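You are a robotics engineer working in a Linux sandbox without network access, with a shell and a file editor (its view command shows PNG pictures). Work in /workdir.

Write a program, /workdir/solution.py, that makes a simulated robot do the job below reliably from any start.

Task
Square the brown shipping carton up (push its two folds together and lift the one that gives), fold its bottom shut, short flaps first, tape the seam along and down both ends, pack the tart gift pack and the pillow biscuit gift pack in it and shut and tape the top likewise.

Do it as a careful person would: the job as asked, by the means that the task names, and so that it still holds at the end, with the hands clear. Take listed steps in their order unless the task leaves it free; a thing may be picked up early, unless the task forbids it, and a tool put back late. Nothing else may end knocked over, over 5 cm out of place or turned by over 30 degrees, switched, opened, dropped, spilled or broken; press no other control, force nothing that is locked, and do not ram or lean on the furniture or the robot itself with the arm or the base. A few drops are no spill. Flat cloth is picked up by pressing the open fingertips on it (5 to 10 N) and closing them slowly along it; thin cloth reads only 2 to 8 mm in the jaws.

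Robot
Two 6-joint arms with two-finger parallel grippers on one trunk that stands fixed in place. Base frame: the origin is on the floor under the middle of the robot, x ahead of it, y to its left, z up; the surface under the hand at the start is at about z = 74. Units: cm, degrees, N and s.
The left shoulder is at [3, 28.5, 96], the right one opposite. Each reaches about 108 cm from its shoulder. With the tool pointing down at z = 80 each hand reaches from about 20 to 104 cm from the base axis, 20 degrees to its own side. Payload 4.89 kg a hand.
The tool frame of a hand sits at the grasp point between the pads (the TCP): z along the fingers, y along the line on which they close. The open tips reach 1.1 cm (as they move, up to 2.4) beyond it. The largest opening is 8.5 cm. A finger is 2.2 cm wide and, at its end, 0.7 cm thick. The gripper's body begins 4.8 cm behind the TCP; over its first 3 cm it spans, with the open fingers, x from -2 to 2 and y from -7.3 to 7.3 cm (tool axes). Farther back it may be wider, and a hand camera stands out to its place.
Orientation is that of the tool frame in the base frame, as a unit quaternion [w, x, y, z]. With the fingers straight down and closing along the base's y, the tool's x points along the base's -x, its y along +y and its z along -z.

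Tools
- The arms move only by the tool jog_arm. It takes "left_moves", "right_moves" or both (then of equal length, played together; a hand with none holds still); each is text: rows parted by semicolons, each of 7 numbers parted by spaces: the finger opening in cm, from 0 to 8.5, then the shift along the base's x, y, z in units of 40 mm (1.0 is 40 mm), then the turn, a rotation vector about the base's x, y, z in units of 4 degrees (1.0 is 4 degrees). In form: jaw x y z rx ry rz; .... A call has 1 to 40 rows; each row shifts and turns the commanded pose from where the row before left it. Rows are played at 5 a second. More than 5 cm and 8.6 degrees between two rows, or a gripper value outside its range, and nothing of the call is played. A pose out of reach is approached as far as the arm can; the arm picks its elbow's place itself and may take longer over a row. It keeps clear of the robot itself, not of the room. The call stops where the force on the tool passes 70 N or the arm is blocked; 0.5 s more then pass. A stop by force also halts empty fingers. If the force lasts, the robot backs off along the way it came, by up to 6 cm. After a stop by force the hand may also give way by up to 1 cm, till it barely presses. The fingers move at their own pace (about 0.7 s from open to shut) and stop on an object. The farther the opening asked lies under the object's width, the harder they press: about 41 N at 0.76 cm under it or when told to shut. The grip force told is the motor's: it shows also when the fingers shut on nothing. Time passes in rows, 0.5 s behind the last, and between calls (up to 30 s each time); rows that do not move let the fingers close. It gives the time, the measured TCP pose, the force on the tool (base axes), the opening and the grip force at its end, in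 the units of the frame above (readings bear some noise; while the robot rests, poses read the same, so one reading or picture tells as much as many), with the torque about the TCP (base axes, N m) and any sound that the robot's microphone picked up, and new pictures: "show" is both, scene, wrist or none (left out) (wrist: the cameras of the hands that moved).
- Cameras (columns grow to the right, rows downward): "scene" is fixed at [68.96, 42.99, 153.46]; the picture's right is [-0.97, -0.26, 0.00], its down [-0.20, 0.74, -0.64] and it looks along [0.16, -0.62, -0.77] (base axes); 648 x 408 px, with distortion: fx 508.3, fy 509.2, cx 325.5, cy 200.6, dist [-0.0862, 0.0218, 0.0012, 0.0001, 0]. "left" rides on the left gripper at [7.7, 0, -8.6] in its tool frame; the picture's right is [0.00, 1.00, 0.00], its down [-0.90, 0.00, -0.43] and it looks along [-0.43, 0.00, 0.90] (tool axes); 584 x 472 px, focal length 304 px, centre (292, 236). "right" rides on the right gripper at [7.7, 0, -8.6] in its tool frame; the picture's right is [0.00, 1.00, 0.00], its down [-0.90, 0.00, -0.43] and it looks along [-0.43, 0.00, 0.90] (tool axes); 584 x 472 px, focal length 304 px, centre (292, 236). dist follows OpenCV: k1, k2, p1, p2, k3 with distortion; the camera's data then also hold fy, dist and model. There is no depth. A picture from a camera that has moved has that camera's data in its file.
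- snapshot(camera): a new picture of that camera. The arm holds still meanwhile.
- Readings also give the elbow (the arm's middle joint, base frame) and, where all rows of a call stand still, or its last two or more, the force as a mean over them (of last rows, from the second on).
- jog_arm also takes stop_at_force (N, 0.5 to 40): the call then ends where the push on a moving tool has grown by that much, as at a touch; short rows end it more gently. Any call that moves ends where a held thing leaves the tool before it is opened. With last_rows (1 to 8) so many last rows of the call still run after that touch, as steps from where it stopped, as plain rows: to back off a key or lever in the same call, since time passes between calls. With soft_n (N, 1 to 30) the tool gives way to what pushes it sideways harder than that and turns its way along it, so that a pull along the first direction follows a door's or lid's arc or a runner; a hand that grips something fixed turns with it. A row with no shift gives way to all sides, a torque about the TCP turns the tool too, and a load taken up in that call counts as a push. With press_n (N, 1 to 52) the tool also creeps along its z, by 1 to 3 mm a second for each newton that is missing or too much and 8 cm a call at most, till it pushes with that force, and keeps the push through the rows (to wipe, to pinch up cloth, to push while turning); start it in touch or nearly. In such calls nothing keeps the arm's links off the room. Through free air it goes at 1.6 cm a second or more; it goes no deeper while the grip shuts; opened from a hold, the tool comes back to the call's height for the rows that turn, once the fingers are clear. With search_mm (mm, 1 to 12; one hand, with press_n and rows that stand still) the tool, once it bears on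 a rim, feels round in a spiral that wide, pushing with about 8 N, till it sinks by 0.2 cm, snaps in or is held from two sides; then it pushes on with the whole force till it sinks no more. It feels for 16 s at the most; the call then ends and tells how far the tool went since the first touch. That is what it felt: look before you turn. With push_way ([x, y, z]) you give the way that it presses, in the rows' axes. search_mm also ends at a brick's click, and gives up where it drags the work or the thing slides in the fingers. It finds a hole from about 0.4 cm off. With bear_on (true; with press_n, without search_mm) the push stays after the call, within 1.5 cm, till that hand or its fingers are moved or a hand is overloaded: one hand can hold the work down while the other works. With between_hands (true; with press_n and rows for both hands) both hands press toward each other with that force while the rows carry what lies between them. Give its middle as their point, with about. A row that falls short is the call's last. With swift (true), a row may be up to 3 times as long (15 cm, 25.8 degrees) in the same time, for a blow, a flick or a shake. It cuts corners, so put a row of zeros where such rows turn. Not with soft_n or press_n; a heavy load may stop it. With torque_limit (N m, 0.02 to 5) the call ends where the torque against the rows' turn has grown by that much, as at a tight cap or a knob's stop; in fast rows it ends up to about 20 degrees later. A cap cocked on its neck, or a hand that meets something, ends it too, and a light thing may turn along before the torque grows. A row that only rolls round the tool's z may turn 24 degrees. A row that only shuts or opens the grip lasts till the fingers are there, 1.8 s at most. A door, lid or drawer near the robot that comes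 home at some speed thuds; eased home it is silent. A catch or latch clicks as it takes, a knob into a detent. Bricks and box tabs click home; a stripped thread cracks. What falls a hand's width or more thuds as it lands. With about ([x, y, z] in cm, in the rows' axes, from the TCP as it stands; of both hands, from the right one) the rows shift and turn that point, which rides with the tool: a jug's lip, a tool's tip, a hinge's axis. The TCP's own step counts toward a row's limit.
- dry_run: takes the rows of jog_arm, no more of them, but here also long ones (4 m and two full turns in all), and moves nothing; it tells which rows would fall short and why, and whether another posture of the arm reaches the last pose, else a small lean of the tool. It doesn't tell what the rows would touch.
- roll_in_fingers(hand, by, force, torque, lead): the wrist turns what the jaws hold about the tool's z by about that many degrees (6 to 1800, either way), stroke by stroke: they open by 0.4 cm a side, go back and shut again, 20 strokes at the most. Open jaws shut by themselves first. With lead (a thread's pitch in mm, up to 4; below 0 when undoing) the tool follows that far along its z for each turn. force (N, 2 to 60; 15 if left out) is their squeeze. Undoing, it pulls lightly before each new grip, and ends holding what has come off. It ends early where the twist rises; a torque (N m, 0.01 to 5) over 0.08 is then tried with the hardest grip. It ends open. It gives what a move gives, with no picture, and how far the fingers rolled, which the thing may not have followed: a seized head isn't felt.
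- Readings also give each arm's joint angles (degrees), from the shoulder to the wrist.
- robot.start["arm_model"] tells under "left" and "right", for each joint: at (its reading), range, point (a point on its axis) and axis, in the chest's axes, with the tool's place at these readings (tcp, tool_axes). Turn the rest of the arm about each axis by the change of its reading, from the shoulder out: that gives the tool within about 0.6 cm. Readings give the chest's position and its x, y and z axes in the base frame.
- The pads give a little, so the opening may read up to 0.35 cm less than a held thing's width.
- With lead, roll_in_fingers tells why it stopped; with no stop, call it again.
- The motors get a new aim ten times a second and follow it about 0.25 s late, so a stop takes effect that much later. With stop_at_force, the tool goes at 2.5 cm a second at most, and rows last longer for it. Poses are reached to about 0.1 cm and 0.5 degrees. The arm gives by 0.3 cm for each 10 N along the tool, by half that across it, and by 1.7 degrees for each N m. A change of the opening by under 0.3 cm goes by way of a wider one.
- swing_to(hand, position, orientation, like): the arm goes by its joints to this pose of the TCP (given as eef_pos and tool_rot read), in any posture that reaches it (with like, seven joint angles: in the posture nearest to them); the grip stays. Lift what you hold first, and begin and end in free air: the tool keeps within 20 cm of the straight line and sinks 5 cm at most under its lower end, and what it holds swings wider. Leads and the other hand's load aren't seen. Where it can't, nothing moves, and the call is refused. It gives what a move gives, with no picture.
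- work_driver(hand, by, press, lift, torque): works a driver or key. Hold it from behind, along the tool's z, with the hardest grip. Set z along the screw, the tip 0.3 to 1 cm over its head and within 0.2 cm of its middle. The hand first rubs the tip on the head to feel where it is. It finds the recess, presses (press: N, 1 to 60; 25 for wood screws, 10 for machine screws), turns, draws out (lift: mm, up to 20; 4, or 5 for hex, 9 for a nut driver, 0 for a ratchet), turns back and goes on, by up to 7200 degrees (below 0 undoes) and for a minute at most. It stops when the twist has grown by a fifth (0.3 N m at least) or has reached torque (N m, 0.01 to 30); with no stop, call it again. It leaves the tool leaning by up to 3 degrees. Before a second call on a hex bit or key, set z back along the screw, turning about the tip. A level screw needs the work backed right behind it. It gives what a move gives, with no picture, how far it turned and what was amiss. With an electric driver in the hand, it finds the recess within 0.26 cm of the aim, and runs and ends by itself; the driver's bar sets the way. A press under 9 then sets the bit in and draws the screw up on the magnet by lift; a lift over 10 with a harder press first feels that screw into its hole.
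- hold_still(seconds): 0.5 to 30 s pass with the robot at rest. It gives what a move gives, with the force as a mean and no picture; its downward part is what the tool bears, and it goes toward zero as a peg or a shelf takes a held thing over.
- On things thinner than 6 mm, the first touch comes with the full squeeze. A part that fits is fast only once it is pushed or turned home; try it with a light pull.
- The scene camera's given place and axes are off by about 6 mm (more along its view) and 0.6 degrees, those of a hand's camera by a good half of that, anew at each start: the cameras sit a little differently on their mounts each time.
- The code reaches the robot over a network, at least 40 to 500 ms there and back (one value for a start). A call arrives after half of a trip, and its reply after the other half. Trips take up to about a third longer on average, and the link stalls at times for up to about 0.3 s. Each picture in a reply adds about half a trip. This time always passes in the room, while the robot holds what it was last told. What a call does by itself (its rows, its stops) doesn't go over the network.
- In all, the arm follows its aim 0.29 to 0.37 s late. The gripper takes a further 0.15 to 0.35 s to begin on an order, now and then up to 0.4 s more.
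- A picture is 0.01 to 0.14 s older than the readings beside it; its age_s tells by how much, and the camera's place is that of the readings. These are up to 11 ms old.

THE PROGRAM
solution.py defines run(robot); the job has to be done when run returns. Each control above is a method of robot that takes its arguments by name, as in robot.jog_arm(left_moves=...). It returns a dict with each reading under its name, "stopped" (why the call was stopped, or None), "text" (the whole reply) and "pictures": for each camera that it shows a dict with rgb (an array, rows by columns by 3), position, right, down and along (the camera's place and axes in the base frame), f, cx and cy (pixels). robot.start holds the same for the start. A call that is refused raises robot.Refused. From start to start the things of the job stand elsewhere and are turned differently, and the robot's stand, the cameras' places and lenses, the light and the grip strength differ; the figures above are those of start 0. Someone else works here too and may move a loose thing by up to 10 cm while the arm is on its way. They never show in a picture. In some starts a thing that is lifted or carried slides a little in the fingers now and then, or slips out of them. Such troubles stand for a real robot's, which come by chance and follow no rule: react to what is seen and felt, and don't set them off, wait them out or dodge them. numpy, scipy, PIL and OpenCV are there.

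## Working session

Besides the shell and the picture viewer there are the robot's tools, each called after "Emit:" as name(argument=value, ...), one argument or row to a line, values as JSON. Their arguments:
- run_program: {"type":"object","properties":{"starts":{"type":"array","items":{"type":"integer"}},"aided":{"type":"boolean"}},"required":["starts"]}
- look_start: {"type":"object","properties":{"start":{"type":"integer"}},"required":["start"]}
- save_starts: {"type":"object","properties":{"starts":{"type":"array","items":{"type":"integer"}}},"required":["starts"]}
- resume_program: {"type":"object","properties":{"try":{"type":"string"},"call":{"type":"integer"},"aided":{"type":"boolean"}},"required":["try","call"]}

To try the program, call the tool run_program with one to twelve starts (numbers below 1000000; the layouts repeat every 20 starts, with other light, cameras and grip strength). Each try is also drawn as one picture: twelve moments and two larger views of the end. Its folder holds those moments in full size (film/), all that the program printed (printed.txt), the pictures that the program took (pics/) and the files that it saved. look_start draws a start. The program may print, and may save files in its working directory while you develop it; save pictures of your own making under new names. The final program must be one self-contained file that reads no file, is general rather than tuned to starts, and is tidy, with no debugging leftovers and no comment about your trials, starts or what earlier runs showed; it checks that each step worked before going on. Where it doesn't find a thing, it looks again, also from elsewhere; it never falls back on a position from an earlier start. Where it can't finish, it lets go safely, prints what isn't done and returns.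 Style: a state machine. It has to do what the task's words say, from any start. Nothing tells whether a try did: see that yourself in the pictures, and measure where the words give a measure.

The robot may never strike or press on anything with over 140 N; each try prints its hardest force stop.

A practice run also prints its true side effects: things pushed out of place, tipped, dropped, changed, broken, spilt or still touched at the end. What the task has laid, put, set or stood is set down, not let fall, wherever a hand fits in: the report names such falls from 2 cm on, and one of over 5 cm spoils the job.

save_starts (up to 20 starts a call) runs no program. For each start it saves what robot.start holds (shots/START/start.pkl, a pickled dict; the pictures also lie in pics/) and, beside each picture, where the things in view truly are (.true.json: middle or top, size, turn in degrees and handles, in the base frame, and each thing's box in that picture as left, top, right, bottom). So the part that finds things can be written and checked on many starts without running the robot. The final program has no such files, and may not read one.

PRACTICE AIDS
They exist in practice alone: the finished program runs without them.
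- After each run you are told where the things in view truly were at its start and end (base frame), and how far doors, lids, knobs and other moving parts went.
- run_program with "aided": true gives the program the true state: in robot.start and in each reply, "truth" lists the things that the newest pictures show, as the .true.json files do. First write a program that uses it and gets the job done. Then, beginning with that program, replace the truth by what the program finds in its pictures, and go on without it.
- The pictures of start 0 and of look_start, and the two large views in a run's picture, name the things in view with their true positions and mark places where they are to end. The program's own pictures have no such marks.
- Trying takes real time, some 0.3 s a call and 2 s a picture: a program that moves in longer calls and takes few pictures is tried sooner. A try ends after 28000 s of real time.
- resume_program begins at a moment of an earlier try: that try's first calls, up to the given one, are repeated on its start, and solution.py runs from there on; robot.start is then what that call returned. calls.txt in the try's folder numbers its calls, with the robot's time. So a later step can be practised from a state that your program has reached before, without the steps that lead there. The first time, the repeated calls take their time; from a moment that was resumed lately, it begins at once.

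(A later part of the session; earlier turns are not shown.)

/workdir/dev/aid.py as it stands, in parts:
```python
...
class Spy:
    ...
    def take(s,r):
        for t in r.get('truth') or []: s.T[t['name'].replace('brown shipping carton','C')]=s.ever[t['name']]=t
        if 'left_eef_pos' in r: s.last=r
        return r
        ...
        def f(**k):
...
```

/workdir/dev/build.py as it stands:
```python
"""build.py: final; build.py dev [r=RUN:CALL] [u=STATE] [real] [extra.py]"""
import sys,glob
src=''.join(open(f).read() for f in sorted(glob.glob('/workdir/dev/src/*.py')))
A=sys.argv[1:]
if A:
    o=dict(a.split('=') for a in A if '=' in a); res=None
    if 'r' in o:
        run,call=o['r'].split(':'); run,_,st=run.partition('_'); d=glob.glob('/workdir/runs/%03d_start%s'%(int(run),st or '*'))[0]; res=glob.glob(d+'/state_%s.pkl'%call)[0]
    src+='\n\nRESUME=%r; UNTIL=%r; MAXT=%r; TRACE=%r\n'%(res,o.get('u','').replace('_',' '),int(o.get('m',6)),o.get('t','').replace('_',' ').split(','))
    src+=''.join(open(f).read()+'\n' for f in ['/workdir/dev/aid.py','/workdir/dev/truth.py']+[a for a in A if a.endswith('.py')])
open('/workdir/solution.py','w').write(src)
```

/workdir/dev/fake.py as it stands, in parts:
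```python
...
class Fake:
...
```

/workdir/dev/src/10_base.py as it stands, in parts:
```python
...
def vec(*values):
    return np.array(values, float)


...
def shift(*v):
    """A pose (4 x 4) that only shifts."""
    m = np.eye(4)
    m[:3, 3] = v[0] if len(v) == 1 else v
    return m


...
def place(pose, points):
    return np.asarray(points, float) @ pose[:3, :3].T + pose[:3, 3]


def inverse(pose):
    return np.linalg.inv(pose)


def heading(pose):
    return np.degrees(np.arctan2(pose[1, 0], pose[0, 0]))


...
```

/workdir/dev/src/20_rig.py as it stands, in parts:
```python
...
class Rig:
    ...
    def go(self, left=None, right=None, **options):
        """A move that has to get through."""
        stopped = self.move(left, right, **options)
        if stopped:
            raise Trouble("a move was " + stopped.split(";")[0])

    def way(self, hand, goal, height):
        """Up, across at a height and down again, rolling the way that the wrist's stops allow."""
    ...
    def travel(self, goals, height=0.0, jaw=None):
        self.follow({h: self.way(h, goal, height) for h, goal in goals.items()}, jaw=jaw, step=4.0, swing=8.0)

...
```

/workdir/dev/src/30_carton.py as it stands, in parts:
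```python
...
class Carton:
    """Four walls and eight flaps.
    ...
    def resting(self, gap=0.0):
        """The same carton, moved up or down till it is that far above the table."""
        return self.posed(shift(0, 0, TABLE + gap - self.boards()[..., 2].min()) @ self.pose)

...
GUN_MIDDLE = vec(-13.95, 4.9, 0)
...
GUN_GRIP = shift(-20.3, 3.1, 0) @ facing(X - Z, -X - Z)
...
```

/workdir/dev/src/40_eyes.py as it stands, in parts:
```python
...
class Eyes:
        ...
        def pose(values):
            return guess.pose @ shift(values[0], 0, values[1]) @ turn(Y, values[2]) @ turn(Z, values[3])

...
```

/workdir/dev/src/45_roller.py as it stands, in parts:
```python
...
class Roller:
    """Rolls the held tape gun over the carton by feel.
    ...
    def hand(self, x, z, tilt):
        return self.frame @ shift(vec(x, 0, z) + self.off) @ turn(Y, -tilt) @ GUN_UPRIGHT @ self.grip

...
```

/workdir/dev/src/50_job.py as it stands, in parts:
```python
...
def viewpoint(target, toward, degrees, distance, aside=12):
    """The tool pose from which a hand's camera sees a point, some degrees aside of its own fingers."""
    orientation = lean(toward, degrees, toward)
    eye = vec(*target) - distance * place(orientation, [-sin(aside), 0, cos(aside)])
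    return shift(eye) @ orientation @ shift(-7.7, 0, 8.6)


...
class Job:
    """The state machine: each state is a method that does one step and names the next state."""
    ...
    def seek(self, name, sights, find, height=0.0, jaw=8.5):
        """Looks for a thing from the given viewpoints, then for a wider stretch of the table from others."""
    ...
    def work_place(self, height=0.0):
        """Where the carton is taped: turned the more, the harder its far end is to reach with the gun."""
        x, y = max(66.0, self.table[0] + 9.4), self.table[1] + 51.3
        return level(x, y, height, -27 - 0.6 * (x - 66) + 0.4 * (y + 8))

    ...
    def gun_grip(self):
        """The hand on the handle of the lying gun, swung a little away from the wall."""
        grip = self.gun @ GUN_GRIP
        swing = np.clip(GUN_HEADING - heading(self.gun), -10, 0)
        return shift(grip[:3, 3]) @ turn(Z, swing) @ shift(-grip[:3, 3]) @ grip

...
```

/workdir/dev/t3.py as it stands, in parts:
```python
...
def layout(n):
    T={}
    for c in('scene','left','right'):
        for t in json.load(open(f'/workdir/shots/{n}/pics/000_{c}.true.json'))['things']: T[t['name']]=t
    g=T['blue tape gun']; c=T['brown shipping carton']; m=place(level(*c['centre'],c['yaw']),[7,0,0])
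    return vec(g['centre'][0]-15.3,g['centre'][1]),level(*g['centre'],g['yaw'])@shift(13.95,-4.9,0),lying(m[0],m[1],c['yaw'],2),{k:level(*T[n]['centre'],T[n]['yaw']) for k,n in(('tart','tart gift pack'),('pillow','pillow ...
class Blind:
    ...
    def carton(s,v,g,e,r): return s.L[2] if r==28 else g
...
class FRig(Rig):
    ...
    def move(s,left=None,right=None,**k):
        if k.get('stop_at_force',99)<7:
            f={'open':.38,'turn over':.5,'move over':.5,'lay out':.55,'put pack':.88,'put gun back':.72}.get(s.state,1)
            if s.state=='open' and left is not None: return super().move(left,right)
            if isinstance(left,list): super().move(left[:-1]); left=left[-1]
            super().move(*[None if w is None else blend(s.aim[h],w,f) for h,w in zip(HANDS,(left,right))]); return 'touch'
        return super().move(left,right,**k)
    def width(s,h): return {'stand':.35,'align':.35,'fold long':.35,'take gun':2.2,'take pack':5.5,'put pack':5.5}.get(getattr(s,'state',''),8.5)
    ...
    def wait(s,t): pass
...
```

Emit:
run_program(
  starts=[68,65],
  aided=true,
)

```text
start 68: the program ran to its end; ended at 324 s after 154 calls; force stops 0; side effects: none; picture: runs/038_start68/film.png
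truly, at the start (base frame, cm): brown shipping carton middle [65.8, -10.7, 74.2], turned -80.0 degrees; tart gift pack middle [59.1, 8.3, 75.9], turned -1.0 degrees; brown shipping carton inside top [61.5, -11.4, 81.3], turned -80.0 degrees; pillow biscuit gift pack middle [76.8, 8.1, 75.9], turned -154.0 degrees; brown shipping carton back bottom flap middle [59.7, -25.9, 75.1], turned to 0.0 degrees (shut 90.0, open 0.0); blue tape gun middle [64.3, -44.5, 76.9], turned 2.0 degrees; brown shipping carton back wall middle [68.2, -24.5, 75.1], turned to 178.0 degrees (shut 90.0, open 0.0); brown shipping carton back top flap middle [76.7, -23.0, 75.1], turned to 0.0 degrees (shut 90.0, open 0.0); brown shipping carton front bottom flap middle [57.3, -12.2, 74.2], turned to 0.0 degrees (shut 90.0, open 0.0); brown shipping carton left bottom flap middle [57.2, -9.1, 74.8], turned to 0.0 degrees (shut 90.0, open 0.0); brown shipping carton left wall middle [65.3, -7.7, 74.8], turned to 2.0 degrees (shut 90.0, open 0.0); brown shipping carton front top flap middle [74.4, -9.2, 74.2], turned to 0.0 degrees (shut 90.0, open 0.0); brown shipping carton left top flap middle [73.5, -6.3, 74.8], turned to 0.0 degrees (shut 90.0, open 0.0)
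truly, at the end (base frame, cm): brown shipping carton middle [65.8, -10.7, 74.2], turned -80.0 degrees; tart gift pack middle [59.1, 8.3, 75.9], turned -1.0 degrees; brown shipping carton inside top [61.5, -11.4, 81.3], turned -80.0 degrees; pillow biscuit gift pack middle [76.8, 8.1, 75.9], turned -154.0 degrees; blue tape gun middle [62.7, -50.9, 76.9], turned -12.0 degrees; brown shipping carton right bottom flap middle [60.6, -28.8, 74.4], turned to -0.0 degrees (shut 90.0, open 0.0); brown shipping carton back bottom flap middle [59.7, -25.9, 75.1], turned to 0.0 degrees (shut 90.0, open 0.0); brown shipping carton right wall middle [68.8, -27.5, 74.4], turned to 2.0 degrees (shut 90.0, open 0.0); brown shipping carton back wall middle [68.2, -24.5, 75.1], turned to 178.0 degrees (shut 90.0, open 0.0); brown shipping carton right top flap middle [76.9, -26.0, 74.4], turned to -0.0 degrees (shut 90.0, open 0.0); brown shipping carton back top flap middle [76.7, -23.0, 75.1], turned to 0.0 degrees (shut 90.0, open 0.0); brown shipping carton front bottom flap middle [57.3, -12.2, 74.2], turned to 0.0 degrees (shut 90.0, open 0.0); brown shipping carton left bottom flap middle [57.2, -9.1, 74.8], turned to 0.0 degrees (shut 90.0, open 0.0); brown shipping carton left wall middle [65.3, -7.7, 74.8], turned to 2.0 degrees (shut 90.0, open 0.0)
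truly, parts that move: brown shipping carton back bottom flap turns from 90 (shut) to 0 (open) degrees: 0 at the start, 0 to 0 on the way, 0 at the end; brown shipping carton back wall turns from 90 (shut) to 0 (open) degrees: 178 at the start, 178 to 178 on the way, 178 at the end; brown shipping carton back top flap turns from 90 (shut) to 0 (open) degrees: 0 at the start, 0 to 0 on the way, 0 at the end; brown shipping carton front bottom flap turns from 90 (shut) to 0 (open) degrees: 0 at the start, 0 to 0 on the way, 0 at the end; brown shipping carton left bottom flap turns from 90 (shut) to 0 (open) degrees: 0 at the start, 0 to 0 on the way, 0 at the end; brown shipping carton left wall turns from 90 (shut) to 0 (open) degrees: 2 at the start, 2 to 2 on the way, 2 at the end; brown shipping carton front top flap turns from 90 (shut) to 0 (open) degrees: 0 at the start, 0 to 0 on the way, 0 at the end; brown shipping carton left top flap turns from 90 (shut) to 0 (open) degrees: 0 at the start, 0 to 0 on the way, 0 at the end
u0.0 jaw0.0 fast0 grip24.1 w2.20 | [-0.14 -0.12 -0.  ] T0.34 | [-0.06 -0.01 -0.02] T0.37 | [-0.06 -0.01 -0.02] T0.36
u0.0 jaw0.0 fast1 grip24.3 w2.21 | [ 0.18 -0.01 -0.11] T0.35 | [ 0.2  -0.1  -0.17] T0.40 | [ 0.2  -0.1  -0.17] T0.35
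u0.0 jaw0.0 fast1 grip24.0 w2.23 | [ 0.12 -0.1  -0.14] T0.38 | [ 0.12 -0.1  -0.2 ] T0.35 | [ 0.11 -0.1  -0.2 ] T0.37
u0.0 jaw0.0 fast1 grip24.0 w2.20 | [ 0.15 -0.03 -0.2 ] T0.32 | [ 0.23  0.   -0.22] T0.39 | [ 0.23  0.   -0.22] T0.38
u0.0 jaw1.7 fast0 grip19.0 w2.19 | [ 0.12 -0.07 -0.21] T0.39 | [ 0.21 -0.06 -0.32] T0.37 | [ 0.21 -0.06 -0.32] T0.34
u0.0 jaw1.8 fast0 grip14.2 w2.20 | [ 0.27 -0.01 -0.25] T0.40 | [ 0.27 -0.01 -0.36] T0.35 | [ 0.27 -0.01 -0.36] T0.41
u0.0 jaw1.9 fast0 grip11.1 w2.20 | [-0.16 -0.05 -3.99] T0.15 | [-0.15 -0.05 -3.98] T0.16 | [-0.15 -0.05 -3.98] T0.15
u1.2 jaw0.0 fast1 grip23.9 w2.22 | [-1.16 -1.25 -6.18] T0.02 | [-1.16 -1.27 -6.13] T0.04 | [-1.16 -1.27 -6.13] T0.02
  !122 stopped in row 1 (right hand): the held thing left the tool; the commanded pose is now the measured one 
u1.2 jaw1.8 fast0 grip14.4 w2.23 | [ 0.07 -0.03 -0.01] T0.29 | [ 0.07 -0.04 -0.01] T0.31 | [ 0.07 -0.04 -0.01] T0.31
u1.2 jaw1.9 fast0 grip11.7 w2.20 | [ 0.05 -0.07 -0.14] T0.33 | [ 0.05 -0.08 -0.14] T0.32 | [ 0.05 -0.08 -0.14] T0.33

start 65: the program ran to its end; ended at 331 s after 154 calls; force stops 0; side effects: none; picture: runs/038_start65/film.png
truly, at the start (base frame, cm): brown shipping carton middle [75.2, -24.7, 74.2], turned -1.0 degrees; tart gift pack middle [70.9, -0.8, 75.9], turned 73.0 degrees; brown shipping carton inside top [75.1, -29.2, 81.3], turned -1.0 degrees; pillow biscuit gift pack middle [88.9, -1.4, 75.9], turned 69.0 degrees; brown shipping carton left bottom flap middle [72.0, -32.9, 74.8], turned to 0.0 degrees (shut 90.0, open 0.0); brown shipping carton front bottom flap middle [75.0, -33.3, 74.2], turned to 0.0 degrees (shut 90.0, open 0.0); brown shipping carton left wall middle [72.2, -24.6, 74.8], turned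 to 2.0 degrees (shut 90.0, open 0.0); brown shipping carton left top flap middle [72.4, -16.4, 74.8], turned to 0.0 degrees (shut 90.0, open 0.0); blue tape gun middle [79.4, -54.5, 76.9], turned 2.0 degrees; brown shipping carton front top flap middle [75.4, -16.1, 74.2], turned to 0.0 degrees (shut 90.0, open 0.0); brown shipping carton back bottom flap middle [89.0, -33.6, 75.1], turned to 0.0 degrees (shut 90.0, open 0.0); brown shipping carton back wall middle [89.2, -25.0, 75.1], turned to 178.0 degrees (shut 90.0, open 0.0); brown shipping carton back top flap middle [89.4, -16.4, 75.1], turned to 0.0 degrees (shut 90.0, open 0.0); brown shipping carton right top flap middle [92.4, -16.8, 74.4], turned to -0.0 degrees (shut 90.0, open 0.0)
truly, at the end (base frame, cm): tart gift pack middle [70.9, -0.8, 75.9], turned 73.0 degrees; brown shipping carton inside top [75.1, -29.2, 81.3], turned -1.0 degrees; pillow biscuit gift pack middle [88.9, -1.4, 75.9], turned 69.0 degrees; blue tape gun middle [77.6, -60.4, 76.9], turned -12.0 degrees; brown shipping carton front bottom flap middle [75.0, -33.3, 74.2], turned to 0.0 degrees (shut 90.0, open 0.0); brown shipping carton left bottom flap middle [72.0, -32.9, 74.8], turned to 0.0 degrees (shut 90.0, open 0.0); brown shipping carton back bottom flap middle [89.0, -33.6, 75.1], turned to 0.0 degrees (shut 90.0, open 0.0); brown shipping carton right bottom flap middle [92.0, -33.3, 74.4], turned to -0.0 degrees (shut 90.0, open 0.0); brown shipping carton left wall middle [72.2, -24.6, 74.8], turned to 2.0 degrees (shut 90.0, open 0.0); brown shipping carton back wall middle [89.2, -25.0, 75.1], turned to 178.0 degrees (shut 90.0, open 0.0)
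truly, parts that move: brown shipping carton left bottom flap turns from 90 (shut) to 0 (open) degrees: 0 at the start, 0 to 0 on the way, 0 at the end; brown shipping carton front bottom flap turns from 90 (shut) to 0 (open) degrees: 0 at the start, 0 to 0 on the way, 0 at the end; brown shipping carton left wall turns from 90 (shut) to 0 (open) degrees: 2 at the start, 2 to 2 on the way, 2 at the end; brown shipping carton left top flap turns from 90 (shut) to 0 (open) degrees: 0 at the start, 0 to 0 on the way, 0 at the end; brown shipping carton front top flap turns from 90 (shut) to 0 (open) degrees: 0 at the start, 0 to 0 on the way, 0 at the end; brown shipping carton back bottom flap turns from 90 (shut) to 0 (open) degrees: 0 at the start, 0 to 0 on the way, 0 at the end; brown shipping carton back wall turns from 90 (shut) to 0 (open) degrees: 178 at the start, 178 to 178 on the way, 178 at the end; brown shipping carton back top flap turns from 90 (shut) to 0 (open) degrees: 0 at the start, 0 to 0 on the way, 0 at the end
u0.0 jaw0.0 fast0 grip25.0 w2.19 | [-0.18 -0.04 -0.14] T0.37 | [-0.19 -0.05 -0.23] T0.36 | [-0.19 -0.05 -0.23] T0.33
u0.0 jaw0.0 fast1 grip25.0 w2.19 | [-1.59 -1.24 -6.13] T0.02 | [-1.61 -1.23 -6.03] T0.02 | [-1.61 -1.23 -6.03] T0.02
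  !32 stopped in row 1 (right hand): the held thing left the tool; the commanded pose is now the measured one 
u0.0 jaw0.0 fast1 grip24.7 w2.21 | [ 0.09 -0.01  0.03] T0.37 | [ 0.05 -0.01  0.01] T0.38 | [ 0.05 -0.01  0.01] T0.39
u0.0 jaw0.0 fast1 grip24.9 w2.19 | [ 0.01 -0.11  0.1 ] T0.35 | [-0.01 -0.13  0.04] T0.36 | [-0.01 -0.13  0.04] T0.37
u0.0 jaw1.7 fast0 grip20.0 w2.21 | [-0.1  -0.12 -2.97] T0.32 | [-0.11 -0.09 -3.  ] T0.33 | [-0.11 -0.09 -3.  ] T0.30
u0.0 jaw1.8 fast0 grip14.3 w2.21 | [ 0.05 -0.06 -0.15] T0.37 | [ 0.05 -0.06 -0.17] T0.32 | [ 0.05 -0.06 -0.17] T0.39
u0.0 jaw1.9 fast0 grip12.0 w2.18 | [-0.   -0.1  -0.11] T0.38 | [-0.   -0.09 -0.12] T0.39 | [-0.   -0.09 -0.12] T0.33
u1.2 jaw0.0 fast1 grip24.8 w2.22 | [ 0.15 -0.08 -0.31] T0.28 | [ 0.12 -0.05 -0.28] T0.37 | [ 0.12 -0.05 -0.28] T0.33
u1.2 jaw1.8 fast0 grip14.9 w2.21 | [ 0.11 -0.05 -0.24] T0.33 | [ 0.1  -0.06 -0.25] T0.34 | [ 0.1  -0.06 -0.25] T0.32
u1.2 jaw1.9 fast0 grip12.4 w2.20 | [ 0.05 -0.07 -0.21] T0.32 | [ 0.06 -0.08 -0.3 ] T0.33 | [ 0.05 -0.07 -0.3 ] T0.29
```

```bash
cd /workdir && cat > dev/x7.py <<'EOF'
def look(s):
    rig=s.rig; spy=rig.robot
    def gun():
        r=spy.snapshot(camera='scene'); g=[t for t in r['truth'] if t['name']=='blue tape gun']
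        return g[0] if g else None
    rig.travel({'left':viewpoint((70,10,74),vec(-1,.5,0),10,50)})
    strong=None; home=None
    for k in range(14):
        sight = viewpoint(place(s.gun, GUN_MIDDLE), vec(-1, 0.25, 0), 8, 36)
        s.gun = s.seek("tape gun", {"right": sight}, lambda views, reach: s.eyes.gun(views, s.gun, reach), height=rig.aim["right"][2, 3], jaw=7)
        grip=s.gun_grip(); GG=GUN_GRIP
        if home is None: home=grip
        rig.travel({"right": shift(0, 0, 7) @ grip})
        rig.go(right=grip, step=0.5, stop_at_force=10)
        rig.grip(["right"], 1.8 if strong else 0, rest=8)
        if strong is None: strong=rig.now['right_grip_force']>30
        o='k%d grip%.1f w%.2f'%(k,rig.now['right_grip_force'],rig.width('right'))
        rig.move(right=shift(0,0,6)@grip,step=3 if strong else .6)
        rig.wait(1.5)
        g=gun(); G=rig.pose('right')@inverse(GG)
        o+=' %s T%.2f'%((place(inverse(G),g['centre'])-GUN_MIDDLE).round(1) if g else None,np.linalg.norm(rig.now['right_torque']))
        print(o)
        rig.move(right=[shift(0,0,3)@home,home],step=.5,stop_at_force=6)
        rig.grip(['right'],7); rig.move(right=shift(0,0,10)@rig.aim['right'])
    return None
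Job.look=look
EOF
python3 dev/build.py dev m=0 dev/x7.py; echo ok
```

```text
ok
```

Emit:
run_program(
  starts=[66,68,65],
  aided=true,
)

```text
start 66: the program ran to its end; ended at 394 s after 158 calls; force stops 0; side effects: none; picture: runs/039_start66/film.png
truly, at the start (base frame, cm): brown shipping carton middle [73.8, -6.7, 74.2], turned -111.0 degrees; tart gift pack middle [61.7, 13.9, 75.9], turned -120.0 degrees; brown shipping carton inside top [69.6, -5.1, 81.3], turned -111.0 degrees; pillow biscuit gift pack middle [85.8, 13.5, 75.9], turned 132.0 degrees; brown shipping carton back bottom flap middle [60.7, -16.7, 75.1], turned to 0.0 degrees (shut 90.0, open 0.0); brown shipping carton back wall middle [68.8, -19.8, 75.1], turned to 178.0 degrees (shut 90.0, open 0.0); brown shipping carton back top flap middle [76.9, -22.8, 75.1], turned to 0.0 degrees (shut 90.0, open 0.0); blue tape gun middle [69.3, -39.5, 76.9], turned 2.0 degrees; brown shipping carton front bottom flap middle [65.7, -3.6, 74.2], turned to 0.0 degrees (shut 90.0, open 0.0); brown shipping carton left bottom flap middle [67.1, -1.0, 74.8], turned to 0.0 degrees (shut 90.0, open 0.0); brown shipping carton left wall middle [74.8, -3.9, 74.8], turned to 2.0 degrees (shut 90.0, open 0.0); brown shipping carton front top flap middle [81.8, -9.8, 74.2], turned to 0.0 degrees (shut 90.0, open 0.0); brown shipping carton left top flap middle [82.5, -6.8, 74.8], turned to 0.0 degrees (shut 90.0, open 0.0)
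truly, at the end (base frame, cm): brown shipping carton middle [73.8, -6.7, 74.2], turned -111.0 degrees; tart gift pack middle [61.7, 13.9, 75.9], turned -120.0 degrees; brown shipping carton inside top [69.6, -5.1, 81.3], turned -111.0 degrees; pillow biscuit gift pack middle [85.8, 13.5, 75.9], turned 132.0 degrees; blue tape gun middle [69.6, -40.9, 76.9], turned -8.0 degrees; brown shipping carton right wall middle [67.7, -22.6, 74.4], turned to 2.0 degrees (shut 90.0, open 0.0); brown shipping carton right top flap middle [75.4, -25.5, 74.4], turned to -0.0 degrees (shut 90.0, open 0.0); brown shipping carton back wall middle [68.8, -19.8, 75.1], turned to 178.0 degrees (shut 90.0, open 0.0); brown shipping carton back top flap middle [76.9, -22.8, 75.1], turned to 0.0 degrees (shut 90.0, open 0.0); brown shipping carton back bottom flap middle [60.7, -16.7, 75.1], turned to 0.0 degrees (shut 90.0, open 0.0); brown shipping carton front top flap middle [81.8, -9.8, 74.2], turned to 0.0 degrees (shut 90.0, open 0.0); brown shipping carton front bottom flap middle [65.7, -3.6, 74.2], turned to 0.0 degrees (shut 90.0, open 0.0); brown shipping carton left wall middle [74.8, -3.9, 74.8], turned to 2.0 degrees (shut 90.0, open 0.0); brown shipping carton left top flap middle [82.5, -6.8, 74.8], turned to 0.0 degrees (shut 90.0, open 0.0); brown shipping carton left bottom flap middle [67.1, -1.0, 74.8], turned to 0.0 degrees (shut 90.0, open 0.0); carton leaflet middle [103.4, -22.5, 87.3], turned -79.0 degrees
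truly, parts that move: brown shipping carton back bottom flap turns from 90 (shut) to 0 (open) degrees: 0 at the start, 0 to 0 on the way, 0 at the end; brown shipping carton back wall turns from 90 (shut) to 0 (open) degrees: 178 at the start, 178 to 178 on the way, 178 at the end; brown shipping carton back top flap turns from 90 (shut) to 0 (open) degrees: 0 at the start, 0 to 0 on the way, 0 at the end; brown shipping carton front bottom flap turns from 90 (shut) to 0 (open) degrees: 0 at the start, 0 to 0 on the way, 0 at the end; brown shipping carton left bottom flap turns from 90 (shut) to 0 (open) degrees: 0 at the start, 0 to 0 on the way, 0 at the end; brown shipping carton left wall turns from 90 (shut) to 0 (open) degrees: 2 at the start, 2 to 2 on the way, 2 at the end; brown shipping carton front top flap turns from 90 (shut) to 0 (open) degrees: 0 at the start, 0 to 0 on the way, 0 at the end; brown shipping carton left top flap turns from 90 (shut) to 0 (open) degrees: 0 at the start, 0 to 0 on the way, 0 at the end
k0 grip39.3 w2.19 [-0.6 -0.   0.1] T0.33
k1 grip23.3 w2.19 [-0.5 -0.   0.1] T0.32
k2 grip23.3 w2.23 [-0.2 -0.1 -0.1] T0.36
k3 grip23.6 w2.19 [-0.2 -0.  -0.2] T0.35
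k4 grip23.6 w2.20 [-0.3 -0.1 -0.2] T0.39
k5 grip22.9 w2.21 [-0.2  0.  -0.5] T0.33
k6 grip23.1 w2.19 [-0.4 -0.1 -0.1] T0.33
k7 grip23.6 w2.20 [-0.6 -0.  -0.1] T0.38
k8 grip23.9 w2.19 [-0.6 -0.1 -0.2] T0.38
k9 grip22.3 w2.19 [-0.6 -0.1 -0.3] T0.36
k10 grip23.2 w2.20 [-0.7 -0.1 -0.3] T0.34
k11 grip23.0 w2.21 [-0.6 -0.  -0.4] T0.35
k12 grip23.8 w2.18 [-0.5 -0.1 -0.2] T0.33
k13 grip23.2 w2.19 [-0.6 -0.1 -0.5] T0.34

start 68: the program ran to its end; ended at 374 s after 158 calls; force stops 0; side effects: none; picture: runs/039_start68/film.png
truly, at the start (base frame, cm): brown shipping carton middle [65.8, -10.7, 74.2], turned -80.0 degrees; tart gift pack middle [59.1, 8.3, 75.9], turned -1.0 degrees; brown shipping carton inside top [61.5, -11.4, 81.3], turned -80.0 degrees; pillow biscuit gift pack middle [76.8, 8.1, 75.9], turned -154.0 degrees; brown shipping carton back bottom flap middle [59.7, -25.9, 75.1], turned to 0.0 degrees (shut 90.0, open 0.0); blue tape gun middle [64.3, -44.5, 76.9], turned 2.0 degrees; brown shipping carton back wall middle [68.2, -24.5, 75.1], turned to 178.0 degrees (shut 90.0, open 0.0); brown shipping carton back top flap middle [76.7, -23.0, 75.1], turned to 0.0 degrees (shut 90.0, open 0.0); brown shipping carton front bottom flap middle [57.3, -12.2, 74.2], turned to 0.0 degrees (shut 90.0, open 0.0); brown shipping carton left bottom flap middle [57.2, -9.1, 74.8], turned to 0.0 degrees (shut 90.0, open 0.0); brown shipping carton left wall middle [65.3, -7.7, 74.8], turned to 2.0 degrees (shut 90.0, open 0.0); brown shipping carton front top flap middle [74.4, -9.2, 74.2], turned to 0.0 degrees (shut 90.0, open 0.0); brown shipping carton left top flap middle [73.5, -6.3, 74.8], turned to 0.0 degrees (shut 90.0,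 open 0.0)
truly, at the end (base frame, cm): brown shipping carton middle [65.8, -10.7, 74.2], turned -80.0 degrees; tart gift pack middle [59.1, 8.3, 75.9], turned -1.0 degrees; brown shipping carton inside top [61.5, -11.4, 81.3], turned -80.0 degrees; pillow biscuit gift pack middle [76.8, 8.1, 75.9], turned -154.0 degrees; blue tape gun middle [64.5, -46.1, 76.9], turned -8.0 degrees; brown shipping carton right bottom flap middle [60.6, -28.8, 74.4], turned to -0.0 degrees (shut 90.0, open 0.0); brown shipping carton back bottom flap middle [59.7, -25.9, 75.1], turned to 0.0 degrees (shut 90.0, open 0.0); brown shipping carton right wall middle [68.8, -27.5, 74.4], turned to 2.0 degrees (shut 90.0, open 0.0); brown shipping carton back wall middle [68.2, -24.5, 75.1], turned to 178.0 degrees (shut 90.0, open 0.0); brown shipping carton right top flap middle [76.9, -26.0, 74.4], turned to -0.0 degrees (shut 90.0, open 0.0); brown shipping carton back top flap middle [76.7, -23.0, 75.1], turned to 0.0 degrees (shut 90.0, open 0.0); brown shipping carton front bottom flap middle [57.3, -12.2, 74.2], turned to 0.0 degrees (shut 90.0, open 0.0); brown shipping carton left bottom flap middle [57.2, -9.1, 74.8], turned to 0.0 degrees (shut 90.0, open 0.0); brown shipping carton left wall middle [65.3, -7.7, 74.8], turned to 2.0 degrees (shut 90.0, open 0.0); brown shipping carton front top flap middle [74.4, -9.2, 74.2], turned to 0.0 degrees (shut 90.0, open 0.0)
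truly, parts that move: brown shipping carton back bottom flap turns from 90 (shut) to 0 (open) degrees: 0 at the start, 0 to 0 on the way, 0 at the end; brown shipping carton back wall turns from 90 (shut) to 0 (open) degrees: 178 at the start, 178 to 178 on the way, 178 at the end; brown shipping carton back top flap turns from 90 (shut) to 0 (open) degrees: 0 at the start, 0 to 0 on the way, 0 at the end; brown shipping carton front bottom flap turns from 90 (shut) to 0 (open) degrees: 0 at the start, 0 to 0 on the way, 0 at the end; brown shipping carton left bottom flap turns from 90 (shut) to 0 (open) degrees: 0 at the start, 0 to 0 on the way, 0 at the end; brown shipping carton left wall turns from 90 (shut) to 0 (open) degrees: 2 at the start, 2 to 2 on the way, 2 at the end; brown shipping carton front top flap turns from 90 (shut) to 0 (open) degrees: 0 at the start, 0 to 0 on the way, 0 at the end; brown shipping carton left top flap turns from 90 (shut) to 0 (open) degrees: 0 at the start, 0 to 0 on the way, 0 at the end
k0 grip23.4 w2.18 [-0.1 -0.  -0. ] T0.37
k1 grip23.8 w2.19 [ 0.2 -0.  -0.1] T0.38
k2 grip23.6 w2.18 [ 0.2 -0.1 -0.1] T0.38
k3 grip24.0 w2.21 [-0.  -0.1 -0.1] T0.36
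k4 grip23.6 w2.24 [ 0.2 -0.1 -0.2] T0.36
k5 grip23.7 w2.19 [ 0.2 -0.1 -0.2] T0.37
k6 grip23.7 w2.21 [ 0.2 -0.  -0.2] T0.38
k7 grip23.9 w2.20 [ 0.2 -0.1 -0.3] T0.36
k8 grip23.9 w2.19 [ 0.1 -0.1 -0.3] T0.40
k9 grip24.0 w2.19 [ 0.2 -0.1 -0.5] T0.35
k10 grip24.4 w2.19 [ 0.1 -0.1 -0.5] T0.37
k11 grip23.6 w2.18 [ 0.2 -0.1 -0.5] T0.38
k12 grip23.3 w2.20 [ 0.1 -0.  -0.9] T0.37
k13 grip24.1 w2.19 [ 0.1 -0.1 -1.1] T0.39

start 65: the program ran to its end; ended at 377 s after 158 calls; force stops 0; side effects: none; picture: runs/039_start65/film.png
truly, at the start (base frame, cm): brown shipping carton middle [75.2, -24.7, 74.2], turned -1.0 degrees; tart gift pack middle [70.9, -0.8, 75.9], turned 73.0 degrees; brown shipping carton inside top [75.1, -29.2, 81.3], turned -1.0 degrees; pillow biscuit gift pack middle [88.9, -1.4, 75.9], turned 69.0 degrees; brown shipping carton left bottom flap middle [72.0, -32.9, 74.8], turned to 0.0 degrees (shut 90.0, open 0.0); brown shipping carton front bottom flap middle [75.0, -33.3, 74.2], turned to 0.0 degrees (shut 90.0, open 0.0); brown shipping carton left wall middle [72.2, -24.6, 74.8], turned to 2.0 degrees (shut 90.0, open 0.0); brown shipping carton left top flap middle [72.4, -16.4, 74.8], turned to 0.0 degrees (shut 90.0, open 0.0); blue tape gun middle [79.4, -54.5, 76.9], turned 2.0 degrees; brown shipping carton front top flap middle [75.4, -16.1, 74.2], turned to 0.0 degrees (shut 90.0, open 0.0); brown shipping carton back bottom flap middle [89.0, -33.6, 75.1], turned to 0.0 degrees (shut 90.0, open 0.0); brown shipping carton back wall middle [89.2, -25.0, 75.1], turned to 178.0 degrees (shut 90.0, open 0.0); brown shipping carton back top flap middle [89.4, -16.4, 75.1], turned to 0.0 degrees (shut 90.0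, open 0.0); brown shipping carton right top flap middle [92.4, -16.8, 74.4], turned to -0.0 degrees (shut 90.0, open 0.0)
truly, at the end (base frame, cm): tart gift pack middle [70.9, -0.8, 75.9], turned 73.0 degrees; brown shipping carton inside top [75.1, -29.2, 81.3], turned -1.0 degrees; pillow biscuit gift pack middle [88.9, -1.4, 75.9], turned 69.0 degrees; blue tape gun middle [79.5, -56.0, 76.9], turned -8.0 degrees; brown shipping carton front bottom flap middle [75.0, -33.3, 74.2], turned to 0.0 degrees (shut 90.0, open 0.0); brown shipping carton left bottom flap middle [72.0, -32.9, 74.8], turned to 0.0 degrees (shut 90.0, open 0.0); brown shipping carton back bottom flap middle [89.0, -33.6, 75.1], turned to 0.0 degrees (shut 90.0, open 0.0); brown shipping carton right bottom flap middle [92.0, -33.3, 74.4], turned to -0.0 degrees (shut 90.0, open 0.0); brown shipping carton left wall middle [72.2, -24.6, 74.8], turned to 2.0 degrees (shut 90.0, open 0.0); brown shipping carton back wall middle [89.2, -25.0, 75.1], turned to 178.0 degrees (shut 90.0, open 0.0); brown shipping carton left top flap middle [72.4, -16.4, 74.8], turned to 0.0 degrees (shut 90.0, open 0.0); brown shipping carton front top flap middle [75.4, -16.1, 74.2], turned to 0.0 degrees (shut 90.0, open 0.0)
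truly, parts that move: brown shipping carton left bottom flap turns from 90 (shut) to 0 (open) degrees: 0 at the start, 0 to 0 on the way, 0 at the end; brown shipping carton front bottom flap turns from 90 (shut) to 0 (open) degrees: 0 at the start, 0 to 0 on the way, 0 at the end; brown shipping carton left wall turns from 90 (shut) to 0 (open) degrees: 2 at the start, 2 to 2 on the way, 2 at the end; brown shipping carton left top flap turns from 90 (shut) to 0 (open) degrees: 0 at the start, 0 to 0 on the way, 0 at the end; brown shipping carton front top flap turns from 90 (shut) to 0 (open) degrees: 0 at the start, 0 to 0 on the way, 0 at the end; brown shipping carton back bottom flap turns from 90 (shut) to 0 (open) degrees: 0 at the start, 0 to 0 on the way, 0 at the end; brown shipping carton back wall turns from 90 (shut) to 0 (open) degrees: 178 at the start, 178 to 178 on the way, 178 at the end; brown shipping carton back top flap turns from 90 (shut) to 0 (open) degrees: 0 at the start, 0 to 0 on the way, 0 at the end
k0 grip24.5 w2.18 [-0.7 -0.1 -4.1] T0.19
k1 grip24.8 w2.22 [ 0.  -0.   0.1] T0.38
k2 grip24.6 w2.20 [ 0.1 -0.1 -0. ] T0.39
k3 grip25.0 w2.21 [-1.2 -1.4 -6.1] T0.03
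  !46 stopped in row 1 (right hand): the held thing left the tool; the commanded pose is now the measured one 
k4 grip24.5 w2.21 [ 0.1 -0.  -0.1] T0.39
k5 grip24.9 w2.18 [-0.2 -0.1 -0.1] T0.37
k6 grip24.9 w2.23 [ 0.1 -0.  -0.2] T0.35
k7 grip24.4 w2.22 [-0.9 -0.7 -6.1] T0.01
  !90 stopped in row 1 (right hand): the held thing left the tool; the commanded pose is now the measured one 
k8 grip24.8 w2.20 [ 0.1 -0.1 -0. ] T0.41
k9 grip25.2 w2.23 [-0.1 -0.1 -0.1] T0.35
k10 grip24.4 w2.20 [ 0.  -0.1 -1.1] T0.39
k11 grip24.7 w2.21 [-0. -0.  0.] T0.36
k12 grip24.4 w2.25 [ 0. -0.  0.] T0.39
k13 grip24.9 w2.18 [-0.  -0.1 -0.2] T0.39
```

```bash
cd /workdir
cat dev/fake.py dev/t3.py dev/kin.py | cut -c1-260
```

```text
"""offline kinematic stand-in: reach, joint limits, gaps to wall/table/leaflet/other arm"""
import sys,glob; sys.path.insert(0,'/workdir/dev')
import kin
from kin import ARM,gap,boxgap,room
import numpy as np
from lib import R2q,Rot
def load(*files):
    G={}
    for f in sorted(glob.glob('/workdir/dev/src/*.py'))+['/workdir/dev/aid.py']+list(files): exec(compile(open(f).read(),f,'exec'),G)
    return G
import os; OFF=np.array(eval(os.environ.get('OFF','0,0,0')),float)
STANDS=[(64,-54.5),(64,-44.5),(49,-39.5),(49,-54.5),(59,-39.5)]
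class Fake:
    class Refused(Exception): pass
    def __init__(s,stand,q=None):
        s.x0,s.y0=stand; s.q=q or {h:ARM[h].q0.copy() for h in ARM}; s.jaw={h:8.5 for h in ARM}; s.aim={h:ARM[h].fk(s.q[h])[:2] for h in ARM}; s.reset(); s.start=s.read(); s.boxes={}; s.rows=0; s.keys=[]
    def reset(s): s.w={}
    def low(s,k,v,extra=''):
        if k not in s.w or v<s.w[k][0]: s.w[k]=(v,extra)
    def read(s):
        r=dict(stopped=None,text='',t=0.)
        for h in ARM:
            p,R,_,_=ARM[h].fk(s.q[h]); r.update({h+'_eef_pos':p-(OFF if hasattr(s,'rows') else 0),h+'_tool_rot':R2q(R),h+'_gripper_width':s.jaw[h],h+'_wrist_force':[0,0,0],h+'_torque':[0,0,0],h+'_grip_force':0,h+'_joint angles':list(np.insert(s.q[h],2,0))})
        return r
    def jog_arm(s,left_moves=None,right_moves=None,**k):
        M={h:[np.array(l.split(),float) for l in m.split(';')] for h,m in(('left',left_moves),('right',right_moves)) if m}
        for i in range(len(next(iter(M.values())))):
            s.rows+=1
            for h in M:
                v=M[h][i]; p,R=s.aim[h]; s.aim[h]=(p+4*v[1:4],Rot.from_rotvec(np.radians(4*v[4:])).as_matrix()@R); s.jaw[h]=v[0]
                q,e=ARM[h].ik(s.aim[h][0]+OFF,s.aim[h][1],s.q[h]); H=h[0].upper(); s.low(H+'jump',-np.abs(q-s.q[h]).max()); s.q[h]=q
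                s.low(H+'err',-e); m=np.minimum(q-ARM[h].lim[:,0],ARM[h].lim[:,1]-q); m[2]=min(m[2]+10,99); s.low(H+'lim',m.min(),'j%d'%(m.argmin()+1)); s.low(H+'elbow',q[2]); s.low(H+'fold',160-q[2]); s.low(H+'wrist',148-q[4]); s.low(H+'sing',abs(q[4]))
            if i%2==0 or i==len(M[h])-1: s.check()
            if i%3==2 or i==len(M[h])-1: s.keys.append((getattr(s,'state',''),dict(s.aim),dict(s.jaw)))
        return s.read()
    def check(s):
        B={h:ARM[h].balls(s.q[h],s.jaw[h]) for h in ARM}; g=gap(B['left'],B['right']); s.low('arms',g[0],'%d/%d'%g[1:])
        for h in ARM:
            for k,v in room(B[h],(s.x0+15.3,s.y0)).items(): s.low(h[0].upper()+k,v)
            for k,(c,R,half,parts) in s.boxes.items():
                v,n=boxgap(B[h][np.isin(B[h][:,4],parts)],c,R,half); s.low(h[0].upper()+k,v,'p%d'%n)
    def hold_still(s,**k): return s.read()
    def report(s,tag,always=False):
        lim=dict(fold=5,wrist=6,jump=-25,err=-.15,lim=3,elbow=14,sing=10,wall=1,table=1,leaf=1)
        bad=['%s %.1f%s'%(k,v,e and '('+e+')') for k,(v,e) in s.w.items() if always or v<lim.get(k[1:],1.1 if k=='arms' else 1)]
        if bad: print('  ',tag+':',', '.join(bad))
        s.reset(); return bad
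"""kinematic dry run of the whole job on all layouts, perfect sight"""
from fake import *
import json,pickle
G=load(); globals().update({k:v for k,v in G.items() if not k.startswith('__')})
G['print']=lambda *a:None
def layout(n):
    T={}
    for c in('scene','left','right'):
        for t in json.load(open(f'/workdir/shots/{n}/pics/000_{c}.true.json'))['things']: T[t['name']]=t
    g=T['blue tape gun']; c=T['brown shipping carton']; m=place(level(*c['centre'],c['yaw']),[7,0,0])
    return vec(g['centre'][0]-15.3,g['centre'][1]),level(*g['centre'],g['yaw'])@shift(13.95,-4.9,0),lying(m[0],m[1],c['yaw'],2),{k:level(*T[n]['centre'],T[n]['yaw']) for k,n in(('tart','tart gift pack'),('pillow','pillow biscuit gift pack'))}
class Blind:
    def __init__(s,L,j): s.L=L; s.j=j
    def look(s,h=HANDS): return [None]*len(h)
    def table(s,v): return level(*(s.L[0]-[1.4,19.8]),74,0)
    def leaflet(s,v,t): return t@shift(38,44,0)
    def carton(s,v,g,e,r): return s.L[2] if r==28 else g
    def fit_carton(s,v,g): return g,type('F',(),dict(support=1))
    def gun(s,v,g,r): return s.L[1] if r==36 else g
    def pack(s,v,g,r): return Pack(g.name,s.L[3][g.name])
    def held_gun(s,v,g): return g
    held_pack=held_gun
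    def in_carton(s,*a): return 50
    def tape_shown(s,*a): return {}
class FRig(Rig):
    heard=property(lambda s:'rip',lambda s,v:None)
    def move(s,left=None,right=None,**k):
        if k.get('stop_at_force',99)<7:
            f={'open':.38,'turn over':.5,'move over':.5,'lay out':.55,'put pack':.88,'put gun back':.72}.get(s.state,1)
            if s.state=='open' and left is not None: return super().move(left,right)
            if isinstance(left,list): super().move(left[:-1]); left=left[-1]
            super().move(*[None if w is None else blend(s.aim[h],w,f) for h,w in zip(HANDS,(left,right))]); return 'touch'
        return super().move(left,right,**k)
    def width(s,h): return {'stand':.35,'align':.35,'fold long':.35,'take gun':2.2,'take pack':5.5,'put pack':5.5}.get(getattr(s,'state',''),8.5)
    def force(s,h):
        return vec(0,0,0)
    def wait(s,t): pass
src=open('/workdir/dev/src/45_roller.py').read().replace('felt > 0.8 * force','True').replace('(force - felt)','0').replace('press([spot], push) < 1.5','press([spot], push) < 1.5 and (spot[1] > .5 and spot[0] > 0 or -12 < spot[0] < -11.4)'); exec(src,G)
def dry(n):
    L=layout(n); f=Fake(tuple(L[0].round(1).tolist())); f.start.update(arm_model=kin.M); f.start['chest position']=[0,0,96]; f.Refused=KeyError
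    j=Job(f); j.rig=FRig(f); j.eyes=Blind(L,j); st='survey'; done=set(); print('layout',n)
    j.rig.state=f.state='over'
    for g in OVERVIEWS: j.rig.travel(g,height=108)
    f.report('over')
    while st:
        j.rig.state=st; f.state=st+str(j.end)
        try: nx=getattr(j,st.replace(' ','_'))()
        except Trouble as e: print('  ',st,'TROUBLE',e); break
        f.report(st+str(j.end))
        if st=='put gun back' and '-m' in sys.argv and j.end not in done:
            done.add(j.end); j.carton=j.carton.posed(shift(2,2,0)@j.carton.pose); nx='look'
        st=nx
    pickle.dump(f.keys,open('/workdir/dev/keys_%d.pkl'%n,'wb'))
if __name__=='__main__':
    for n in [int(a) for a in sys.argv[1:] if a[0]!='-'] if sys.argv[1:] else range(20): dry(n)
import numpy as np, pickle
from lib import *
M=pickle.load(open('/workdir/shots/0/start.pkl','rb'))['arm_model']
IDX=[0,1,3,4,5,6]
def rod(a,t):
    K=np.array([[0,-a[2],a[1]],[a[2],0,-a[0]],[-a[1],a[0],0]]); return np.eye(3)+np.sin(t)*K+(1-np.cos(t))*K@K
class Arm:
    def __init__(s,h):
        m=M[h]; s.h=h; s.q0=np.array(m['at'])[IDX]; s.P=np.array(m['point'])[IDX]+[0,0,96]; s.ax=np.array([unit(a) for a in np.array(m['axis'])[IDX]])
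        s.tcp=np.array(m['tcp'])+[0,0,96]; s.Rt=np.array(m['tool_axes']).T; s.lim=np.array(m['range'])[IDX]
    def fk(s,q):
        R=np.eye(3); t=np.zeros(3); P=[];AX=[]
        for i in range(6):
            p=R@s.P[i]+t; a=R@s.ax[i]; P.append(p); AX.append(a)
            Q=rod(a,np.radians(q[i]-s.q0[i])); R=Q@R; t=Q@(t-p)+p
        return R@s.tcp+t,R@s.Rt,np.array(P),np.array(AX)
    def ik(s,p,R,q):
        q=np.array(q,float)
        for it in range(40):
            p1,R1,P,AX=s.fk(q); e=np.r_[p-p1,20*Rot.from_matrix(R@R1.T).as_rotvec()]
            if np.linalg.norm(e)<.02: break
            J=np.vstack([np.cross(AX,p1-P).T,20*AX.T]); d=np.degrees(np.linalg.solve(J.T@J+1.*np.eye(6),J.T@e))
            q=np.clip(q+d*min(1,15/np.abs(d).max()),s.lim[:,0],s.lim[:,1])
        return q,np.linalg.norm(e)
    def track(s,way,q=None):
        q=s.q0 if q is None else q; out=[]
        for p,R in way:
            p0,R0,_,_=s.fk(q); w=Rot.from_matrix(R@R0.T).as_rotvec(); n=int(max(np.linalg.norm(p-p0)/5,np.linalg.norm(w)/.2))+1
            for k in range(1,n+1): q,e=s.ik(p0+(p-p0)*k/n,Rot.from_rotvec(w*k/n).as_matrix()@R0,q)
            out.append((q,e))
        return out
    def balls(s,q,jaw=4):
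        p,R,P,AX=s.fk(q); inw=unit(P[4]-P[3]); S=[]
        def cap(a,b,r,name):
            for t in np.linspace(0,1,int(np.linalg.norm(b-a)/2)+2): S.append((*(a+(b-a)*t),r,name))
        cap(P[1],P[2]+inw*13.2,6,0); cap(P[2]-inw*1,P[2]+inw*14,6,0)
        cap(P[2],P[3],4.5,1); cap(P[3]-inw*2,P[4],4.3,2)
        w=p-R[:,2]*24.2; d=unit(w-P[4]); cap(P[4]-d*2,w,4.2,3); cap(w-R[:,2]*2,p-R[:,2]*12,4,4)
        L=lambda x,y,z: p+R@A(x,y,z)
        cap(L(4,0,-11.5),L(8,0,-9.9),1.9,5); cap(L(-4,0,-11),L(-4,0,-9.5),2.1,5)
        for g in (1,-1):
            cap(L(0,g*(jaw/2+.4),1.2),L(0,g*(jaw/2+.6),-1),1.,6); cap(L(0,g*(jaw/2+1.2),-2.5),L(0,g*5.6,-7),1.6,5); cap(L(0,g*5.6,-7),L(0,0,-8),1.8,5)
        return np.array(S)
ARM={h:Arm(h) for h in ('left','right')}
def gap(a,b):
    D=np.linalg.norm(a[:,None,:3]-b[None,:,:3],axis=2)-a[:,None,3]-b[None,:,3]; i,j=np.unravel_index(D.argmin(),D.shape); return round(D[i,j],1),int(a[i,4]),int(b[j,4])
def boxgap(S,c,R,half):
    d=np.abs((S[:,:3]-c)@R)-half; D=np.linalg.norm(np.maximum(d,0),axis=1)+np.minimum(d.max(1),0)-S[:,3]; return round(D.min(),1),int(S[D.argmin(),4])
def room(S,gun):
    gx,gy=gun
    wall=(S[:,1]-S[:,3]).min()-(gy-20.5)
    tab=boxgap(S[S[:,4]<6],A(gx+18.7,gy+21.5,72),np.eye(3),A(34,41,2))[0]
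    leaf=boxgap(S,A(gx+28,gy+25,87.3),Ry(33),A(.5,32,16))[0]
    return dict(wall=round(wall,1),table=tab,leaf=leaf)
```

```bash
cd /workdir/dev && cat ed.py && cat > /tmp/p1.py <<'EOF'
import sys; sys.path.insert(0,'/workdir/dev')
from t3 import *
np.set_printoptions(precision=1,suppress=True,linewidth=200)
for n in (5,11):
    L=layout(n); f=Fake(tuple(L[0].round(1).tolist())); f.start.update(arm_model=kin.M); f.start['chest position']=[0,0,96]
    j=Job(f); j.rig=rig=FRig(f); j.table=L[0]-[1.4,19.8]; j.gun=L[1]
    j.carton=Carton(j.work_place(),90,[np.full(4,90),np.zeros(4)]).resting(); r=Roller(rig,j.carton)
    g=j.gun_grip(); rig.travel({'right':shift(0,0,5)@g},height=100)
    o=np.r_[L[0],74]; print('carton',j.carton.pose[:3,3]-o,heading(j.carton.pose))
    W=rig.way('right',r.hand(5,6,0),0)
    for p in W:
        Gp=p@inverse(GUN_GRIP); print('tcp',p[:3,3]-o,'nose',Gp[:3,3]-o,'u',Gp[:3,0].round(2).tolist(),'w',Gp[:3,2].round(2).tolist(),'z',p[:3,2].round(2).tolist())
EOF
python3 /tmp/p1.py
```

```text
class Ed:
    def __init__(s,f): s.f='/workdir/dev/src/'+f; s.s=open(s.f).read()
    def rep(s,a,b,n=1):
        assert s.s.count(a)==n,(a,s.s.count(a)); s.s=s.s.replace(a,b); s.save(); return s
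    def sect(s,a,b,new):
        i=s.s.index(a); j=s.s.index(b,i) if b else len(s.s); s.s=s.s[:i]+new+s.s[j:]; s.save(); return s
    def save(s): open(s.f,'w').write(s.s)
carton [ 8.  31.5 12.2] -36.660000000000004
tcp [ 9.  -2.   7.9] nose [28.7 -7.9  7.9] u [0.99, -0.14, 0.0] w [-0.0, 0.0, 1.0] z [0.7, -0.1, -0.71]
tcp [10.4  5.2 16.9] nose [27.3 -5.2 11.6] u [0.9, -0.39, -0.19] w [-0.04, -0.5, 0.86] z [0.67, 0.08, -0.74]
tcp [11.8 12.3 25.8] nose [23.8  1.8 12.9] u [0.7, -0.47, -0.53] w [-0.16, -0.83, 0.53] z [0.61, 0.25, -0.75]
tcp [13.1 19.5 34.8] nose [18.3 13.6 15.8] u [0.39, -0.33, -0.86] w [-0.36, -0.92, 0.19] z [0.52, 0.42, -0.74]
tcp [14.5 26.7 43.7] nose [12.  28.5 23.4] u [0.0, -0.0, -1.0] w [-0.6, -0.8, -0.0] z [0.42, 0.57, -0.71]
tcp [14.5 26.7 43.7] nose [12.  28.5 23.4] u [0.0, -0.0, -1.0] w [-0.6, -0.8, -0.0] z [0.42, 0.57, -0.71]
carton [17.  31.5 12.2] -26.999999999999996
tcp [ 9.  -2.   7.9] nose [28.7 -7.9  7.9] u [0.99, -0.14, -0.0] w [0.0, 0.0, 1.0] z [0.7, -0.1, -0.71]
tcp [12.8  5.4 16.9] nose [30.1 -4.2 11.5] u [0.91, -0.35, -0.2] w [-0.01, -0.5, 0.87] z [0.65, 0.1, -0.75]
tcp [16.6 12.9 25.8] nose [29.3  3.3 12.8] u [0.73, -0.42, -0.54] w [-0.08, -0.84, 0.54] z [0.57, 0.3, -0.77]
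tcp [20.4 20.4 34.8] nose [26.1 15.1 15.8] u [0.41, -0.28, -0.87] w [-0.23, -0.95, 0.2] z [0.46, 0.48, -0.75]
tcp [24.2 27.8 43.7] nose [21.5 29.2 23.4] u [0.0, 0.0, -1.0] w [-0.45, -0.89, -0.0] z [0.32, 0.63, -0.71]
tcp [24.2 27.8 43.7] nose [21.5 29.2 23.4] u [0.0, 0.0, -1.0] w [-0.45, -0.89, -0.0] z [0.32, 0.63, -0.71]
```

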